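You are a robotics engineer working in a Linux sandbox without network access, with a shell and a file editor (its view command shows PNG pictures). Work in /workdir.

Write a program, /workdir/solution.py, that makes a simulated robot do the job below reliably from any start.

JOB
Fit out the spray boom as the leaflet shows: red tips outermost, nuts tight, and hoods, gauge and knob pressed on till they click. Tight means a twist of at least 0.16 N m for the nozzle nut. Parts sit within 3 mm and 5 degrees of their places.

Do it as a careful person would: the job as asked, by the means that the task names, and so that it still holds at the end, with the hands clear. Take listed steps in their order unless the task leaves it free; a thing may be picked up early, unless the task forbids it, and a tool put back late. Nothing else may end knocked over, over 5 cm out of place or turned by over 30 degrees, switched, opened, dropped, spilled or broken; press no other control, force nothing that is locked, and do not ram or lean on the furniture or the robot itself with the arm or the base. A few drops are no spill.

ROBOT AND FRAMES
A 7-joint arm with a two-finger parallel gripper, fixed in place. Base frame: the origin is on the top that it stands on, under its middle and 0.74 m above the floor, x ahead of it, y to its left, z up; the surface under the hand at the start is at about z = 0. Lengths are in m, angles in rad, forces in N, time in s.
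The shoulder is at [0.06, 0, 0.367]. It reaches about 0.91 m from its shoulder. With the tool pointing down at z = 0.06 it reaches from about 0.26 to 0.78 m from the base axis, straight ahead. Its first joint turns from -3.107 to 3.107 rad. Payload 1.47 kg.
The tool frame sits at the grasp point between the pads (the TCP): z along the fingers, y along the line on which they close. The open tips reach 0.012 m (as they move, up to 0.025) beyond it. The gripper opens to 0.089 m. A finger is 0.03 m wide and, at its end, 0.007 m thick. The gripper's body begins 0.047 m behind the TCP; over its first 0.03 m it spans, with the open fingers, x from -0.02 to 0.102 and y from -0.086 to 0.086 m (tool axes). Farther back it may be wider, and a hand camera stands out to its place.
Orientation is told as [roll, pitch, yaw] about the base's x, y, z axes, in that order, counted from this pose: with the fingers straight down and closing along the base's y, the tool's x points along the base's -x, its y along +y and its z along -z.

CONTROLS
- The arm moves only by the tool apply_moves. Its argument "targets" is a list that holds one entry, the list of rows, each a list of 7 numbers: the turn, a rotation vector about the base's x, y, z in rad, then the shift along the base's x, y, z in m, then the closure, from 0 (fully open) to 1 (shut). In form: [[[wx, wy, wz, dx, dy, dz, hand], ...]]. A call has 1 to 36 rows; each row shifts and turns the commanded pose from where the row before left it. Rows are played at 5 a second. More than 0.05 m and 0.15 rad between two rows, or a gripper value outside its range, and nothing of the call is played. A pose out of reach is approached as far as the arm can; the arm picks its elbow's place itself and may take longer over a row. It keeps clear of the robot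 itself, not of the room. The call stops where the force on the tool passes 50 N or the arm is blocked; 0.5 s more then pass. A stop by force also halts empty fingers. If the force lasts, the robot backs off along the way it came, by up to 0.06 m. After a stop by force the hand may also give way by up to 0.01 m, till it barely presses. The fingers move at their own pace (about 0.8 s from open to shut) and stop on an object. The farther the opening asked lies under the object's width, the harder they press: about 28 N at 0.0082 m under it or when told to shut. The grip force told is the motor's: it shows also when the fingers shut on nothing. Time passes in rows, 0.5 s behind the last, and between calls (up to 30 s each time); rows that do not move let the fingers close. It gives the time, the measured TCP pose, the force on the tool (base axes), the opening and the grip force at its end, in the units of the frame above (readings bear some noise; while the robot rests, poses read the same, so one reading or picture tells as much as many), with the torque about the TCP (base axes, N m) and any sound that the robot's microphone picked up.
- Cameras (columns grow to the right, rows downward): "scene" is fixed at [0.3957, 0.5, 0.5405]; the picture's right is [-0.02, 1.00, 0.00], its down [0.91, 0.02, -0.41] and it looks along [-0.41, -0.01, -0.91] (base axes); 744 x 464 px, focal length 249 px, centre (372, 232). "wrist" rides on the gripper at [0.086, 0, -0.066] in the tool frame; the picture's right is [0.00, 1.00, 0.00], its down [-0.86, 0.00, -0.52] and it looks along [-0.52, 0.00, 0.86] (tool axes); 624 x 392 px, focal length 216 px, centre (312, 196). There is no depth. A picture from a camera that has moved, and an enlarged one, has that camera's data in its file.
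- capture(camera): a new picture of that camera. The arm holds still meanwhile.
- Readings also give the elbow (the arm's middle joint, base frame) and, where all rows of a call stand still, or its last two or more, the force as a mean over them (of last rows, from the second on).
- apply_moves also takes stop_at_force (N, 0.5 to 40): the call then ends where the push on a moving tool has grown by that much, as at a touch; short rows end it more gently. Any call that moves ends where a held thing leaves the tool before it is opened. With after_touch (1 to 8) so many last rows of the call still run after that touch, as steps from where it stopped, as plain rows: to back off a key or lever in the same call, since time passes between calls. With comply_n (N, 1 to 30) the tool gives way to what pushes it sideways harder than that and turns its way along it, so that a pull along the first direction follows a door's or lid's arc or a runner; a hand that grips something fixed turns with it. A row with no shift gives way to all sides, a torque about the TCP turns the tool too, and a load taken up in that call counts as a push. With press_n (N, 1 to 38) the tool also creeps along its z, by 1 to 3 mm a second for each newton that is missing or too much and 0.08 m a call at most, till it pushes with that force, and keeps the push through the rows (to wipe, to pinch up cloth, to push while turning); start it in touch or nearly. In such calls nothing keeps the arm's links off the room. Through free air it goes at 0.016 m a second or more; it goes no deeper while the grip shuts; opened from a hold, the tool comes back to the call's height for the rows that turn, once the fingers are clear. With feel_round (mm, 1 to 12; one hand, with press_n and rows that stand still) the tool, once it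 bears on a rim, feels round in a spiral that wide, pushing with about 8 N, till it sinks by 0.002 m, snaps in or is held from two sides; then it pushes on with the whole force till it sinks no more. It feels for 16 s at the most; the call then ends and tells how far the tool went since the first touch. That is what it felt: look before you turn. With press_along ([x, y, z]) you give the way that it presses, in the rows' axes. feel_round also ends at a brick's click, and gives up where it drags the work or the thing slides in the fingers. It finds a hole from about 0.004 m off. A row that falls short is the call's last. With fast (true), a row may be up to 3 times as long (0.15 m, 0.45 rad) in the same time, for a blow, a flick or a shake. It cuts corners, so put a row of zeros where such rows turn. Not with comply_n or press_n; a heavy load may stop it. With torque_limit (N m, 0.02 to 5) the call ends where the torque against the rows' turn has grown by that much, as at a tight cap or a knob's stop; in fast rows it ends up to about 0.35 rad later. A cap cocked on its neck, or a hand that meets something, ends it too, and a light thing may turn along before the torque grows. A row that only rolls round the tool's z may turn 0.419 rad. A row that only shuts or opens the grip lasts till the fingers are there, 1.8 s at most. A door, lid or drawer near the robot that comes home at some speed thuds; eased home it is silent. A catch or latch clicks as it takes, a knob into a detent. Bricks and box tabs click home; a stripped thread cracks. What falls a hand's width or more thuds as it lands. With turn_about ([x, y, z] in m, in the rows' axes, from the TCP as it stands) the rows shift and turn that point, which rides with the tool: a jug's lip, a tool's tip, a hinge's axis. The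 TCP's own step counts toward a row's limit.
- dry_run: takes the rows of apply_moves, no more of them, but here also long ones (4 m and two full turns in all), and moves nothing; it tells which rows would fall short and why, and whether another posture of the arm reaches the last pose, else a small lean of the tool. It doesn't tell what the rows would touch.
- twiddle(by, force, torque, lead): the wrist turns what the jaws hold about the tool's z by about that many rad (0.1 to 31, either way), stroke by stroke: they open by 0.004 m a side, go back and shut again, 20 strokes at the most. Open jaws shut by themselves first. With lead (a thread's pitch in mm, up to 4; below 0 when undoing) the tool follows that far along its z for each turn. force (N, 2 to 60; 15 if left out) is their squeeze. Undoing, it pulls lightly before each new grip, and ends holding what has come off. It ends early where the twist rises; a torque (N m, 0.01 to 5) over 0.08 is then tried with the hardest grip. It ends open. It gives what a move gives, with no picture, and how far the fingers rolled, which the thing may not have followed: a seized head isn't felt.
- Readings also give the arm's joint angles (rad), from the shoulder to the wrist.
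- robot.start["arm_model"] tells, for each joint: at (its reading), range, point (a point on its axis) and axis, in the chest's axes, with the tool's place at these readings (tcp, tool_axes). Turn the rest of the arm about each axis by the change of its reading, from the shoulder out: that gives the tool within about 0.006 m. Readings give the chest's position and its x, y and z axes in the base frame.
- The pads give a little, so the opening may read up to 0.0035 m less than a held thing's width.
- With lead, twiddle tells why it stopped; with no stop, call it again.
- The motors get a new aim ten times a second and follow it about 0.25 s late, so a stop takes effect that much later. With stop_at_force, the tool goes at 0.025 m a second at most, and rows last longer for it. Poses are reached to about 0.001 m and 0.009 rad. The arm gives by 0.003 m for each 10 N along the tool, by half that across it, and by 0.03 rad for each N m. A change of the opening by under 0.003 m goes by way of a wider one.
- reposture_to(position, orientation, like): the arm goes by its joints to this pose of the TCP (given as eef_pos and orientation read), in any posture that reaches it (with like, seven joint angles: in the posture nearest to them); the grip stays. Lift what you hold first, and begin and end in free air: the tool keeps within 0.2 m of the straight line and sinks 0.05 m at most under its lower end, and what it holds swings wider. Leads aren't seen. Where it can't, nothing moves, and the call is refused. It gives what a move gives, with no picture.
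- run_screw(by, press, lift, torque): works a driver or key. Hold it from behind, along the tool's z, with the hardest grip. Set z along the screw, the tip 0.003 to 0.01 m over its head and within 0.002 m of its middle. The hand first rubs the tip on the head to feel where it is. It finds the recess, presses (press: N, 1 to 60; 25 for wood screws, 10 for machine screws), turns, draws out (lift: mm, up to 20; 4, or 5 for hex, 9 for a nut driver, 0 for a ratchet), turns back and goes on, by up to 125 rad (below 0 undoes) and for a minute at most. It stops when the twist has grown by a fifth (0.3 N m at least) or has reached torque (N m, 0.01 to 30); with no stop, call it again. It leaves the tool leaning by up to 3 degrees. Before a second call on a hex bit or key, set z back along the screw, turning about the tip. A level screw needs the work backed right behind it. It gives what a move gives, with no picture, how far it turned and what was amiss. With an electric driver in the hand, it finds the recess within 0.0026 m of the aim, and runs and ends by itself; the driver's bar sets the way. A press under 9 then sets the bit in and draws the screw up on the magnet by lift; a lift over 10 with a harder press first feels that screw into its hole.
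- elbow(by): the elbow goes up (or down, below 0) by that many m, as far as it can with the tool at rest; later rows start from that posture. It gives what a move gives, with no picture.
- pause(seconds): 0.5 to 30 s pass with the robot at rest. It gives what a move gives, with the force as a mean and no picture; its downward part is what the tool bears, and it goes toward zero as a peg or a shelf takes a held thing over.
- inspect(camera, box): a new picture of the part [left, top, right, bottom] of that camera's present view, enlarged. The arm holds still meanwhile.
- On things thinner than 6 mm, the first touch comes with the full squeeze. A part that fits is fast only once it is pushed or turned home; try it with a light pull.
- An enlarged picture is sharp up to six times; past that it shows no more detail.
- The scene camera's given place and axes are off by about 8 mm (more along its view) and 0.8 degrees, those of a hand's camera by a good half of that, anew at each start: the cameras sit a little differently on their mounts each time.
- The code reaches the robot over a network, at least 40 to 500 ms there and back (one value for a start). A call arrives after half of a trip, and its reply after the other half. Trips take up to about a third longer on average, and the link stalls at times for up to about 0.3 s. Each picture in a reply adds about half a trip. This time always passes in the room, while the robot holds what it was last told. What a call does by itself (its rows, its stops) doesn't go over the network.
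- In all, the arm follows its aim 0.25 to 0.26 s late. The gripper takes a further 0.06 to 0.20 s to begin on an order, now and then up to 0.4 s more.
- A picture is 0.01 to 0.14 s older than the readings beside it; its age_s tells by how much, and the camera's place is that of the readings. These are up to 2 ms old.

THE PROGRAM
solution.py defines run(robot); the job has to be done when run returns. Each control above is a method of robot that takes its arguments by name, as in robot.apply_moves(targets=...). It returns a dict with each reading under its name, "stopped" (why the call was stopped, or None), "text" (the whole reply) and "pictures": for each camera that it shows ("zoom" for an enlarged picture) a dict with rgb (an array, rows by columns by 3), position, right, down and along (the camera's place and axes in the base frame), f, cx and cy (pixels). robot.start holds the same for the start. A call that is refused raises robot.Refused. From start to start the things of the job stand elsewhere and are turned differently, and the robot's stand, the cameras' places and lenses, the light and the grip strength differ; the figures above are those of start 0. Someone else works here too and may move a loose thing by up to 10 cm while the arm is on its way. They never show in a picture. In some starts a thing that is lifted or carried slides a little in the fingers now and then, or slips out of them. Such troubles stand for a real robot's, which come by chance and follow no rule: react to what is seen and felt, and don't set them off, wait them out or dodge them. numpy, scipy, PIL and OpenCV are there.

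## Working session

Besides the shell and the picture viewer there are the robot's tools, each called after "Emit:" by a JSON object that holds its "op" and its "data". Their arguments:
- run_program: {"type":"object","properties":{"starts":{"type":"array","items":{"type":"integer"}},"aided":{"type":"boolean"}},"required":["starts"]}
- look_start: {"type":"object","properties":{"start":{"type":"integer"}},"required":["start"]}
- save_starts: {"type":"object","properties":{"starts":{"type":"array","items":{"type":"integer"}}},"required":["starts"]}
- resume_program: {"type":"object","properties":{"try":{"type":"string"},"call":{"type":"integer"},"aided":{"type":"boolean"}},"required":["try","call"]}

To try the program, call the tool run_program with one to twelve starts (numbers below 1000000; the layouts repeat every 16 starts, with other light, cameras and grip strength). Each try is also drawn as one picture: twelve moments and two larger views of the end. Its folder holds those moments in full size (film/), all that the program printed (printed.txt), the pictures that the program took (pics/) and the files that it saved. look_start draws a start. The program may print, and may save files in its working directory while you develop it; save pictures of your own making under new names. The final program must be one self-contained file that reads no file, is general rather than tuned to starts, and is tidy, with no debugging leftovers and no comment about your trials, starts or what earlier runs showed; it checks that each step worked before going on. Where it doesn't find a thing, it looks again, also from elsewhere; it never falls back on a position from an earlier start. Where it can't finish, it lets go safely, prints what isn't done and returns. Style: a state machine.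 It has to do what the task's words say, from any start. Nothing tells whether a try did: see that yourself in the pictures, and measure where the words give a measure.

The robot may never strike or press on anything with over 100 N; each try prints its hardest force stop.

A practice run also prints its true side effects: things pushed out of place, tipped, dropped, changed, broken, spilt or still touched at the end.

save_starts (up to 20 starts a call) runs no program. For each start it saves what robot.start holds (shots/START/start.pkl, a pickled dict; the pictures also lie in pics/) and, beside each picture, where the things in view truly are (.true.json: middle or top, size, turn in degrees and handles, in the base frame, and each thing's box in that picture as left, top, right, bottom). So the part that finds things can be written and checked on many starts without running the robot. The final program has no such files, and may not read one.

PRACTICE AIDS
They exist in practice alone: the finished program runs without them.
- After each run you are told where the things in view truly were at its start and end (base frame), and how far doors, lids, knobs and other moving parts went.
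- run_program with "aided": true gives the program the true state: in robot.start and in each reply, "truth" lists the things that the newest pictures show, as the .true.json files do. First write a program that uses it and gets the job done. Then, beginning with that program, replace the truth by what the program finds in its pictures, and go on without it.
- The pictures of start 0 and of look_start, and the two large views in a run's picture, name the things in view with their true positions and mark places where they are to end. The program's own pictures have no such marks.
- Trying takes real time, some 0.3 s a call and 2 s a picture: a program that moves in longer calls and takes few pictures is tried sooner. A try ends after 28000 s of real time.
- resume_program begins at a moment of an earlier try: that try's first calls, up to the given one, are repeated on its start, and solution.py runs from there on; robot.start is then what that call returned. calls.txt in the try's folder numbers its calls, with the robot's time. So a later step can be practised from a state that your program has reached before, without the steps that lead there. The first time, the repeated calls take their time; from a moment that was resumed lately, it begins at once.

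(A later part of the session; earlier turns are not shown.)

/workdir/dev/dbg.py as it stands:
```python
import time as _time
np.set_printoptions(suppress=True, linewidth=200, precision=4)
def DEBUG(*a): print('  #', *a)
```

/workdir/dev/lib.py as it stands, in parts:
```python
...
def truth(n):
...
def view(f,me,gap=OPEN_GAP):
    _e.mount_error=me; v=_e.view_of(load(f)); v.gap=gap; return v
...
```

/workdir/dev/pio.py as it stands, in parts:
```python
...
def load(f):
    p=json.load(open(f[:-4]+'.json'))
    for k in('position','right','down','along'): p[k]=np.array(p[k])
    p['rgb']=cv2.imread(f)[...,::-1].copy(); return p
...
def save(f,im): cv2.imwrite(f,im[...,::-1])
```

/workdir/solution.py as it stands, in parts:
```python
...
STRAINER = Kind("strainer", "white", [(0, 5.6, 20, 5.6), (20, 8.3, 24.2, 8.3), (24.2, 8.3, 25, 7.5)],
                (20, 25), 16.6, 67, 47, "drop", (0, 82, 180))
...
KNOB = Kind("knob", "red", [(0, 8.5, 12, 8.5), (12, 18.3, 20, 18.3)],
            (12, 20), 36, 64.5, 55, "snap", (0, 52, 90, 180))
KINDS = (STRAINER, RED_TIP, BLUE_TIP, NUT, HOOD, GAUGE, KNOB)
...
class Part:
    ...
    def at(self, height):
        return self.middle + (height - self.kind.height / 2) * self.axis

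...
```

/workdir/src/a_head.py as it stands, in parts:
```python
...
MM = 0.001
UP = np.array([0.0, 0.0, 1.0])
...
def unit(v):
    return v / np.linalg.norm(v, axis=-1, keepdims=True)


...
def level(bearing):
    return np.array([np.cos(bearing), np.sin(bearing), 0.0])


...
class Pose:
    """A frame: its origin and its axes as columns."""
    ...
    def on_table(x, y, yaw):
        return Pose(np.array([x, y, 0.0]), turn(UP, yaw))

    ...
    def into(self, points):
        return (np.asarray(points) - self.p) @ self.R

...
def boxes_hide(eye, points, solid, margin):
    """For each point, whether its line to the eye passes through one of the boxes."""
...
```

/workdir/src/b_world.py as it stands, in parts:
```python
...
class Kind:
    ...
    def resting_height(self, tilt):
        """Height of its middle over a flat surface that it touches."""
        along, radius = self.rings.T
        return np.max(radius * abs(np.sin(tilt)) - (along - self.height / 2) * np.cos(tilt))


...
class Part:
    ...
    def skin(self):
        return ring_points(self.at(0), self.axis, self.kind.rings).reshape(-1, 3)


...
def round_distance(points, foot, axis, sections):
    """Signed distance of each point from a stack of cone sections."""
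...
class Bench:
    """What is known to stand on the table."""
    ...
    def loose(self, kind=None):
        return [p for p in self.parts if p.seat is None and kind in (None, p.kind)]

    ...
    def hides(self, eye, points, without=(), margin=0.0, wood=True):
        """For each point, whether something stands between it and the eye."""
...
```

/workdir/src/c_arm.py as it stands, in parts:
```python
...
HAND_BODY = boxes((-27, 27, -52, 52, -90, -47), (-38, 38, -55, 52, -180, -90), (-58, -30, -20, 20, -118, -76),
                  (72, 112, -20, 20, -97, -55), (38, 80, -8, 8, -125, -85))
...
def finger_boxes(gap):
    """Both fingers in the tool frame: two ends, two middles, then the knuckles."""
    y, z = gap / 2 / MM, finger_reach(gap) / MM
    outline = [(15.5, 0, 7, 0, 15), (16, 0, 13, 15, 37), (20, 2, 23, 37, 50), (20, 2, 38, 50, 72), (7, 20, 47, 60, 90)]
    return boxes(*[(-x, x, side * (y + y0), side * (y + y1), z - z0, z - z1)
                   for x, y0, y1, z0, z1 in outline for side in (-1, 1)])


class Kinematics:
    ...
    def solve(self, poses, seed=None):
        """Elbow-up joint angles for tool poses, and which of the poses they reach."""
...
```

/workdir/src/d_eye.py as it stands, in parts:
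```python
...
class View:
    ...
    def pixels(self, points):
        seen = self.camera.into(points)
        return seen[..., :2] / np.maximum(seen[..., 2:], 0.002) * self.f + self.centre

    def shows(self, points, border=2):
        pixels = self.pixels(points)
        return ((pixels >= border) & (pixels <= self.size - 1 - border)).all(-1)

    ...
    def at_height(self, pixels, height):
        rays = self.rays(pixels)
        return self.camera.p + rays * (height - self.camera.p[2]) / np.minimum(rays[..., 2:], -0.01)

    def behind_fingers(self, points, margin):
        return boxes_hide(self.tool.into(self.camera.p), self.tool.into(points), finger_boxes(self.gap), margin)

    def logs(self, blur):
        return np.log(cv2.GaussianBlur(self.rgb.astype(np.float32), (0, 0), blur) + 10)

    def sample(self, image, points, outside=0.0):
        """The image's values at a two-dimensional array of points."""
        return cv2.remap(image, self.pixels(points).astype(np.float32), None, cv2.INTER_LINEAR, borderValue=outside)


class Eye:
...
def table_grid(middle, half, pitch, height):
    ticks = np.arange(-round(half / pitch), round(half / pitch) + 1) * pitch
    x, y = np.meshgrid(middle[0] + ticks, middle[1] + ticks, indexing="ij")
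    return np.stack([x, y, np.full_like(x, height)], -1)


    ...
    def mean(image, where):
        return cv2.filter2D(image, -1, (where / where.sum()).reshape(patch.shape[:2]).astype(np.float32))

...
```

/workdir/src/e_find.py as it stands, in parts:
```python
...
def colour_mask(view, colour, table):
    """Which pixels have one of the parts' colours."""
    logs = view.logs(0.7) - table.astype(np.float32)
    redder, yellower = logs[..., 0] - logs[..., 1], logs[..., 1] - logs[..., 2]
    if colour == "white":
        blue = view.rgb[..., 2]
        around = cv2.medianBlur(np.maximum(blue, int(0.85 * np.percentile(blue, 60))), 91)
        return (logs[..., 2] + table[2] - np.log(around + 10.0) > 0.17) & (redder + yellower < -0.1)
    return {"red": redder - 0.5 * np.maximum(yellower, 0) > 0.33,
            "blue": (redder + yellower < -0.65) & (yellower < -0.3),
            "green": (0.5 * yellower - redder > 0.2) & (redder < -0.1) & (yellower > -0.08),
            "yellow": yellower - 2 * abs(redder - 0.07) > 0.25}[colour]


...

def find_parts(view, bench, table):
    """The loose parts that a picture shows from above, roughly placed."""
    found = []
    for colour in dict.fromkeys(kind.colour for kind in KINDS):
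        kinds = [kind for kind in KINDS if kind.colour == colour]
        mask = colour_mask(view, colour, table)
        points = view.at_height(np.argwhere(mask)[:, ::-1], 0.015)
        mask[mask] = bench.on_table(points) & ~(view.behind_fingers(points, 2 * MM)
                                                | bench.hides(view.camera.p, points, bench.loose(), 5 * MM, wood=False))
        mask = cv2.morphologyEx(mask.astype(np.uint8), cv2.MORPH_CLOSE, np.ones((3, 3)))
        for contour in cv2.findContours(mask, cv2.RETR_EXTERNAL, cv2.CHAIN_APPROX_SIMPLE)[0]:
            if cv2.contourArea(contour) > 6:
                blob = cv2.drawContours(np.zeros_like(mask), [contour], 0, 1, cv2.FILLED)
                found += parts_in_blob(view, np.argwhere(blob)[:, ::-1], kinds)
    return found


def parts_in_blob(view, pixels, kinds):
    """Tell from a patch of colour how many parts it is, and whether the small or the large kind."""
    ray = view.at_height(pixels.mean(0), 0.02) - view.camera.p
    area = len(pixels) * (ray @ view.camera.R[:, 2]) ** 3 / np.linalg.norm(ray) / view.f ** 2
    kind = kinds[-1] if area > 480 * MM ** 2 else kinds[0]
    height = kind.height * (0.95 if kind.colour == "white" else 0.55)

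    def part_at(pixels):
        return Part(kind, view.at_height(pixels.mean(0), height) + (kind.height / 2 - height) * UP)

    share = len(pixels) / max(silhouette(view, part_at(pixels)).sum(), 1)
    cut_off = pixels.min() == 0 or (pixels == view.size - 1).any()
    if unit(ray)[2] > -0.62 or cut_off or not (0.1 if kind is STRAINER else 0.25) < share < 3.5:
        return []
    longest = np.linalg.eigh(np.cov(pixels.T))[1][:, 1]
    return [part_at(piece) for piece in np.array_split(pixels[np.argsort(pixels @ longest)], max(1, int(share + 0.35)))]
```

View /workdir/v/a.png

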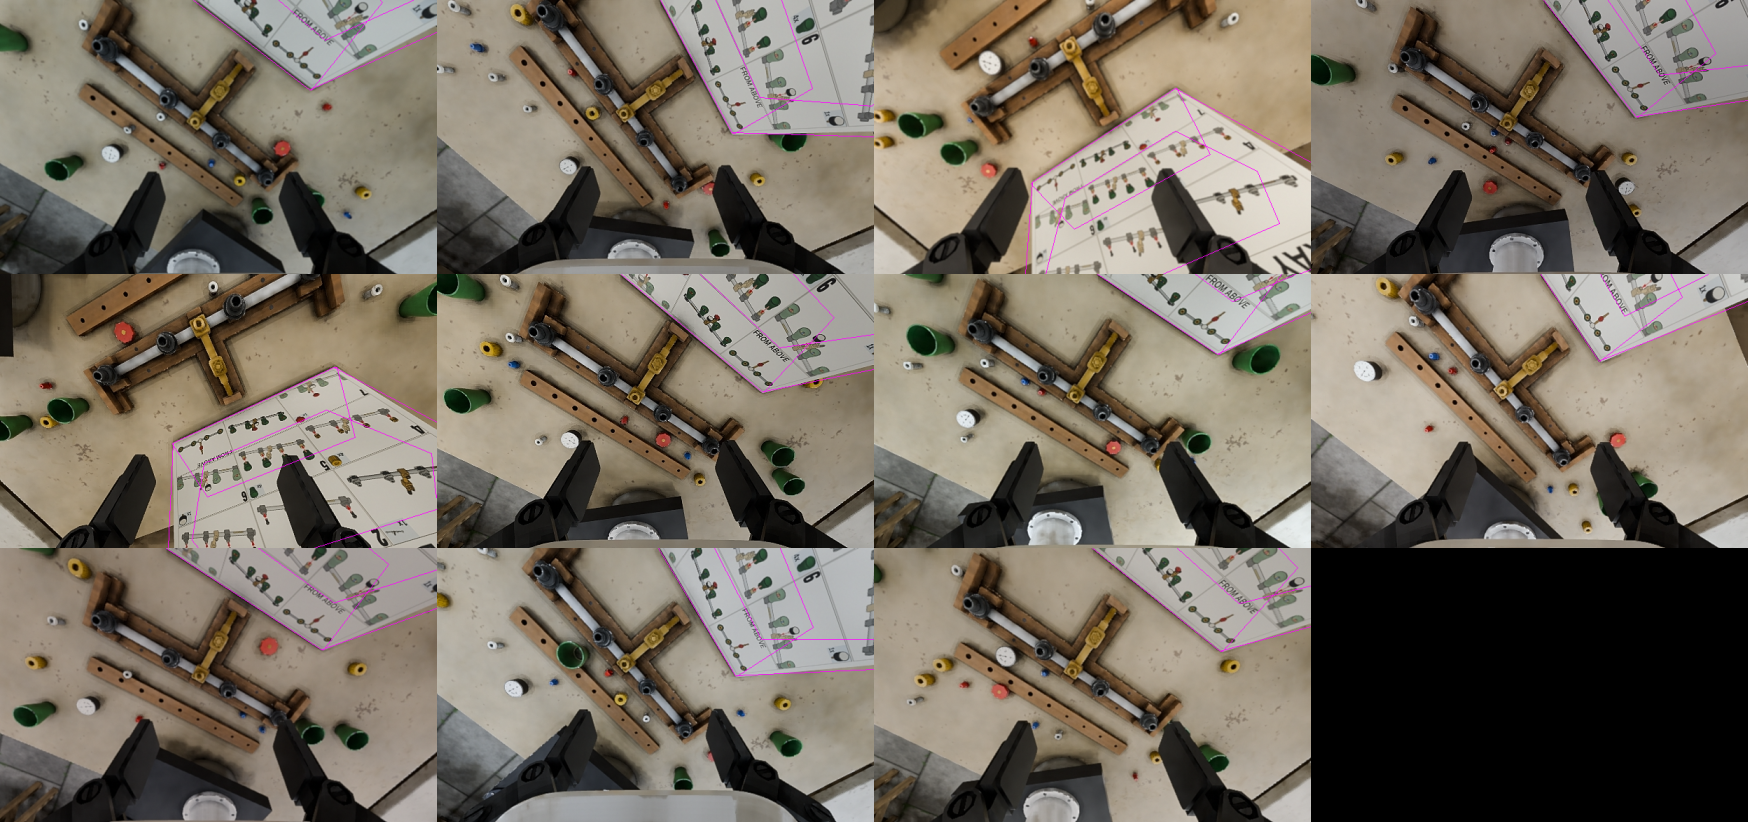

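```bash
cd /workdir && python - <<'EOF'
s=open('src/e_find.py').read()
a=s.index('def find_parts'); b=s.index('def parts_in_blob')
s=s[:a]+'''def find_parts(view, bench, table):
    """The loose parts that a picture shows from above, roughly placed."""
    def on_open_table(mask):
        points = view.at_height(np.argwhere(mask)[:, ::-1], 0.002)
        hidden = view.behind_hand(points, 2 * MM) | bench.hides(view.camera.p, points, bench.loose(), 5 * MM, wood=False)
        mask[mask] = bench.on_table(points) & ~hidden
        return mask

    def stands_out(blob):
        around = on_open_table(cv2.dilate(blob, np.ones((15, 15))) > cv2.dilate(blob, np.ones((7, 7))))
        blue = view.rgb[..., 2]
        return around.any() and np.percentile(blue[blob > 0], 80) > 1.15 * np.percentile(blue[around], 93)

    found = []
    for colour in dict.fromkeys(kind.colour for kind in KINDS):
        mask = on_open_table(colour_mask(view, colour, table)).astype(np.uint8)
        mask = cv2.morphologyEx(mask, cv2.MORPH_CLOSE, np.ones((3, 3)))
        for contour in cv2.findContours(mask, cv2.RETR_EXTERNAL, cv2.CHAIN_APPROX_SIMPLE)[0]:
            if cv2.contourArea(contour) > 6:
                blob = cv2.drawContours(np.zeros_like(mask), [contour], 0, 1, cv2.FILLED)
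                if colour != "white" or stands_out(blob):
                    found += parts_in_blob(view, np.argwhere(blob)[:, ::-1], [k for k in KINDS if k.colour == colour])
    return [part for part in found
            if not any(other.kind.radius > 1.5 * part.kind.radius and part.kind is STRAINER
                       and np.linalg.norm(other.middle - part.middle) < other.kind.span for other in found)]


'''+s[b:]
s=s.replace('''"red": redder - 0.5 * np.maximum(yellower, 0) > 0.33,''','''"red": (redder - 0.5 * np.maximum(yellower, 0) > 0.33) & (logs[..., 0] > -1.3),''')
open('src/e_find.py','w').write(s)
s=open('src/d_eye.py').read()
s=s.replace('''    def behind_fingers(self, points, margin):
        return boxes_hide(self.tool.into(self.camera.p), self.tool.into(points), finger_boxes(self.gap), margin)''','''    def behind_hand(self, points, margin):
        hand = np.concatenate([finger_boxes(self.gap), HAND_BODY[:1]])
        return boxes_hide(self.tool.into(self.camera.p), self.tool.into(points), hand, margin)''')
open('src/d_eye.py','w').write(s)
s=open('dev/t7.py').read().replace('behind_fingers','behind_hand')
open('dev/t7.py','w').write(s)
EOF
python dev/t7.py | grep -v leaflet
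```

```text
4 t 0.5 0.1 never [] err [0.0016 0.0079 0.0132]
   miss []
   extra [('strainer', [-0.07, -0.1], 6), ('knob', [0.07, -0.21], 3)]
9 t 0.5 0.09 never [] err [0.0012 0.0064 0.0139]
   miss []
   extra [('gauge', [-0.2, -0.02], 8), ('knob', [0.05, -0.29], 4), ('strainer', [-0.17, 0.28], [5, 6]), ('red tip', [0.05, -0.29], [9]), ('hood', [0.27, -0.28], [9]), ('strainer', [0.08, -0.37], [11])]
16 t 0.4 0.09 never [] err [0.0016 0.0093 0.0138]
   miss []
   extra [('knob', [0.12, -0.33], 5), ('strainer', [-0.05, 0.18], 7), ('strainer', [0.0, -0.28], [11])]
17 t 0.5 0.09 never [] err [0.0017 0.0043 0.0103]
   miss []
   extra [('strainer', [-0.05, 0.01], 4), ('strainer', [-0.2, 0.1], [5, 6]), ('strainer', [0.04, -0.35], [9])]
18 t 0.4 0.1 never [] err [0.0016 0.0071 0.0158]
   miss []
   extra [('strainer', [-0.05, 0.13], 10), ('gauge', [-0.15, 0.07], 9), ('knob', [-0.06, -0.15], 4), ('strainer', [-0.21, -0.03], 4)]
21 t 0.5 0.1 never [] err [0.0015 0.0083 0.0196]
   miss []
   extra [('gauge', [-0.18, 0.07], 10), ('knob', [-0.06, -0.12], 8), ('strainer', [-0.1, 0.26], 4), ('strainer', [-0.06, -0.2], [11])]
22 t 0.4 0.11 never [] err [0.0016 0.0088 0.0126]
   miss []
   extra [('strainer', [-0.05, 0.11], 9), ('strainer', [0.02, -0.35], 3), ('knob', [-0.06, -0.16], 4), ('red tip', [-0.07, -0.15], [4])]
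24 t 0.5 0.08 never [] err [0.0016 0.0061 0.017 ]
   miss []
   extra [('gauge', [-0.2, 0.22], 7), ('strainer', [-0.07, 0.15], 7), ('red tip', [0.12, -0.29], [1]), ('knob', [0.14, -0.28], 3), ('strainer', [-0.1, -0.31], [12])]
26 t 0.4 0.1 never [] err [0.0023 0.0076 0.0132]
   miss []
   extra [('strainer', [-0.06, -0.22], 3), ('knob', [0.13, -0.1], 5), ('strainer', [-0.05, -0.14], [1, 10])]
27 t 0.5 0.08 never [] err [0.0019 0.0067 0.0089]
   miss []
   extra [('strainer', [-0.18, 0.08], 4), ('knob', [0.01, -0.35], 4), ('hood', [-0.11, -0.33], [1, 9]), ('strainer', [0.13, -0.29], [10])]
30 t 0.4 0.1 never [] err [0.0018 0.0063 0.0103]
   miss [(0, 'nut', [-0.17, 0.25])]
   extra [('gauge', [-0.06, 0.13], 10), ('strainer', [-0.05, 0.05], 8), ('knob', [-0.15, 0.11], 10), ('strainer', [-0.18, 0.0], [1, 4])]
```

```bash
cd /workdir && git init -q 2>/dev/null; mv src/f_move.py src/g_move.py; python - <<'EOF'
s=open('src/e_find.py').read()
s=s.replace('''    return [part for part in found
            if not any(other.kind.radius > 1.5 * part.kind.radius and part.kind is STRAINER
                       and np.linalg.norm(other.middle - part.middle) < other.kind.span for other in found)]''','''    glints = [part for part in found for other in found if part.kind is STRAINER and other.kind is not STRAINER
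              and np.linalg.norm(other.middle - part.middle) < other.kind.span + 2 * MM]
    return [part for part in found if part not in glints]''')
open('src/e_find.py','w').write(s)
EOF
cat > src/f_fit.py <<'EOF'


# ---------------------------------------------------------------- measuring a part by its edges

def outline(part, eye):
    """Points on those edges of a part that face the eye, and the edges' directions there."""
    kind, foot, axis = part.kind, part.at(0), part.axis
    rise = (eye - foot) @ axis
    aside = eye - foot - rise * axis + 1e-9
    first = unit(aside)
    second = np.cross(axis, first)
    step = kind.span / 12
    points, directions = [], []
    for height, radius in kind.rims:
        angles = np.linspace(0, 2 * np.pi, max(16, int(2 * np.pi * radius / step)), endpoint=False)[:, None]
        points.append(foot + height * axis + radius * (np.cos(angles) * first + np.sin(angles) * second))
        directions.append(np.cos(angles) * second - np.sin(angles) * first)
    for z0, r0, z1, r1 in kind.sections:
        slope = (r1 - r0) / (z1 - z0)
        cosine = (r0 + slope * (rise - z0)) / np.linalg.norm(aside)
        for side in (-1, 1) if abs(cosine) < 0.9 else ():
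            radial = cosine * first + side * np.sqrt(1 - cosine ** 2) * second
            heights = np.arange(0.8 * step, z1 - z0 - step / 2, step)[:, None]
            points.append(foot + z0 * axis + r0 * radial + heights * (axis + slope * radial))
            directions.append(np.tile(unit(axis + slope * radial), (len(heights), 1)))
    points, directions = np.vstack(points), np.vstack(directions)
    sight = points[:, None] + unit(eye - points)[:, None] * np.geomspace(0.6 * MM, 2 * kind.span, 18)[:, None]
    clear = round_distance(sight.reshape(-1, 3), foot, axis, kind.sections).reshape(len(points), -1).min(1) > -0.03 * MM
    return points[clear], directions[clear]


class Edges:
    """The edges in a close picture."""

    def __init__(self, view, bench, without):
        self.view, self.bench, self.without = view, bench, without
        image = np.log(cv2.GaussianBlur(view.rgb.astype(np.float32), (0, 0), 1.1) + 25)
        self.slopes = [cv2.Sobel(image, cv2.CV_32F, x, 1 - x, scale=1 / 8) for x in (1, 0)]
        x, y = self.slopes
        grain = np.stack([(x * x - y * y).sum(2), 2 * (x * y).sum(2)], 2) / ((x * x + y * y).sum(2) + 0.03 ** 2)[..., None]
        self.grain = cv2.GaussianBlur(grain, (0, 0), 3) - 0.7 * cv2.GaussianBlur(grain, (0, 0), 9)

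    def normals(self, points, directions):
        """The directions square to the edges, in space and in the picture."""
        along = unit(self.view.pixels(points + 0.1 * MM * directions) - self.view.pixels(points) + 1e-9)
        return unit(np.cross(directions, points - self.view.camera.p) + 1e-12), along[:, ::-1] * [1, -1]

    def sweep(self, part, shifts):
        """How well the part's outline lies on edges, for each of many shifts."""
        points, directions = outline(part, self.view.camera.p)
        x, y = self.normals(points, directions)[1].T
        moves = self.view.pixels(part.middle + shifts) - self.view.pixels(part.middle)
        places = self.view.pixels(points).astype(np.float32) + moves.astype(np.float32)[:, None]
        grain = cv2.remap(self.grain, places, None, cv2.INTER_LINEAR).reshape(len(shifts), -1)
        return grain @ np.stack([x * x - y * y, 2 * x * y], 1).astype(np.float32).ravel() / len(points)

    def match(self, part, reach):
        """For each point of the outline that shows: its normal, the way to the nearest edge, and that edge's worth."""
        view = self.view
        points, directions = outline(part, view.camera.p)
        lifted = points + 4 * MM * unit(view.camera.p - points)
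        shown = view.shows(points) & ~view.behind_hand(points, 0) & ~self.bench.hides(view.camera.p, lifted, self.without)
        if shown.mean() > 0.25:
            points, directions = points[shown], directions[shown]
        normals, flat = self.normals(points, directions)
        offsets = np.linspace(-2.5 * reach, 2.5 * reach, 41)
        x, y = (view.sample(slope, points[:, None] + offsets[:, None] * normals[:, None]) for slope in self.slopes)
        nx, ny = flat.T[:, :, None, None]
        strength = np.maximum(np.linalg.norm(x * nx + y * ny, axis=2) - 1.5 * np.linalg.norm(x * ny - y * nx, axis=2), 0)
        peak = (strength[:, 1:-1] >= strength[:, :-2]) & (strength[:, 1:-1] > strength[:, 2:])
        worth = (strength ** 2 / (strength ** 2 + 0.022 ** 2) * np.exp(-0.5 * (offsets / reach) ** 2))[:, 1:-1] * peak
        return points, normals, offsets[1 + worth.argmax(1)], worth.max(1)


def refine(edges, guess, freedom):
    """Move a guessed part onto the edges of the pictures. Gives the part and its score, from 0 to 1.

    The rows of freedom are the shifts and turns (m, rad) by which the guess may well be wrong.
    """
    part, amounts = guess, np.zeros(len(freedom))
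    for reach in guess.kind.roughness + guess.kind.span * np.array([0.08, 0.06, 0.04, 0.02, 0.01, 0, 0, 0]):
        points, normals, offsets, worth = map(np.concatenate, zip(*(e.match(part, reach) for e in edges)))
        slopes = np.hstack([normals, np.cross(points - part.middle, normals)]) @ freedom.T
        weighted = slopes.T * worth ** 2 / (1.5 * reach) ** 2
        amounts += np.linalg.solve(weighted @ slopes + np.eye(len(freedom)), weighted @ offsets - amounts)
        shift, spin = (amounts @ freedom).reshape(2, 3)
        part = Part(guess.kind, guess.middle + shift, Rot.from_rotvec(spin).apply(guess.axis))
    return part, worth.mean()


def freedom(sideways, upward, tilt):
    return np.diag([sideways * MM, sideways * MM, upward * MM, tilt, tilt, tilt])


def measure(edges, guesses, spread, leeway, keep=3):
    """Slide each guess over the table by up to the spread, refine the most likely ones, and give the best."""
    ranked = []
    for guess in guesses:
        shifts = table_grid((0, 0), spread, guess.kind.span / 18, 0).reshape(-1, 3)
        scores = sum(e.sweep(guess, shifts) for e in edges)
        ranked.append((scores.max(), Part(guess.kind, guess.middle + shifts[scores.argmax()], guess.axis)))
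    ranked.sort(key=lambda entry: -entry[0])
    return max((refine(edges, guess, leeway) for _, guess in ranked[:keep]), key=lambda fit: fit[1])


def resting_guesses(kind, place, floors, tilts):
    """The ways in which a part of this kind may lie at a place."""
    for floor in floors:
        for tilt in np.radians(tilts):
            middle = np.array([*place[:2], floor + kind.resting_height(tilt)])
            for bearing in np.linspace(0, 2 * np.pi, max(1, round(28 * np.sin(tilt))), endpoint=False):
                yield Part(kind, middle, np.cos(tilt) * UP + np.sin(tilt) * level(bearing))
EOF
cat >> dev/lib.py <<'EOF'
def draw(v,parts,size=300,text='',zoom=1.35):
    p=parts[0]; c=v.pixels(p.middle); h=zoom*p.kind.span*v.f/v.camera.into(p.middle)[2]; k=size/2/h
    im=cv2.warpAffine(v.rgb,np.array([[k,0,size/2-k*c[0]],[0,k,size/2-k*c[1]]]),(size,size),flags=cv2.INTER_CUBIC)
    im=(255*(im/255.)**.75).astype('u1')
    for p,col in zip(parts,[(255,0,255),(0,255,255)]):
        for u in (v.pixels(outline(p,v.camera.p)[0])-c)*k+size/2: cv2.circle(im,tuple((u*16).round().astype(int).tolist()),10,col,-1,cv2.LINE_AA,4)
    cv2.putText(im,text,(2,13),0,.45,(0,0,0),3); cv2.putText(im,text,(2,13),0,.45,(255,255,0)); return im
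def sheet(tiles,cols=6,f='v/a.png'):
    tiles=tiles+[tiles[0]*0]*(-len(tiles)%cols); save(f,np.vstack([np.hstack(tiles[i:i+cols]) for i in range(0,len(tiles),cols)]))
EOF
cat > dev/t8.py <<'EOF'
from lib import *
c=np.load('dev/cal0.npy'); B=Bench(); B.boom=Pose.on_table(.3305,.28,0); B.leaflet=Pose.on_table(.52,.23,.08)
P=truth(0)+[Part(KNOB,np.array([.451,-.045,.01]))]; tiles=[]
for f in sorted(glob.glob('runs/00[4567]_start0/pics/*zoom*.png')):
    v=view(f,c[:6])
    if v.size[0]!=624: continue
    for p in P:
        if v.shows(p.skin()).all() and v.camera.into(p.middle)[2]/v.f<.0004:
            e=[Edges(v,B,[])]; t=time.time()
            q,s=measure(e,resting_guesses(p.kind,p.middle+.004,[0],[0]),.012,freedom(3,.1,.005))
            q2,s2=measure(e,resting_guesses(p.kind,p.middle+.004,[0],p.kind.rests[2:]),.012,freedom(3,.5,.05),6)
            print(f[5:],p.kind.name,((q.middle-p.middle)*1000).round(1),round(s,2),round(s2,2),round(np.degrees(q2.tilt)),round(time.time()-t,1))
            tiles.append(draw(v,[q],310,f'{s:.2f} {s2:.2f}'))
sheet(tiles[:24])
EOF
python dev/t8.py | head -40
```

```text
005_start0/pics/011_zoom.png blue tip [-0.7 -0.1  0. ] 0.77 0.49 148 0.6
005_start0/pics/012_zoom.png strainer [-2.4 -0.1 -0.5] 0.49 0.51 40 0.4
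005_start0/pics/013_zoom.png strainer [-3.  -0.3 -0.5] 0.55 0.56 39 0.4
005_start0/pics/014_zoom.png nut [-0.2 -0.4 -0.5] 0.61 0.59 178 0.4
005_start0/pics/020_zoom.png blue tip [9.5 8.1 0. ] 0.16 0.33 76 0.6
005_start0/pics/020_zoom.png gauge [ 0.9  0.5 -0. ] 0.79 0.4 51 0.4
005_start0/pics/021_zoom.png hood [ 2.  -2.7 -0.2] 0.8 0.51 165 0.4
005_start0/pics/022_zoom.png red tip [ 0.5 -0.7 -0. ] 0.7 0.51 50 0.6
```

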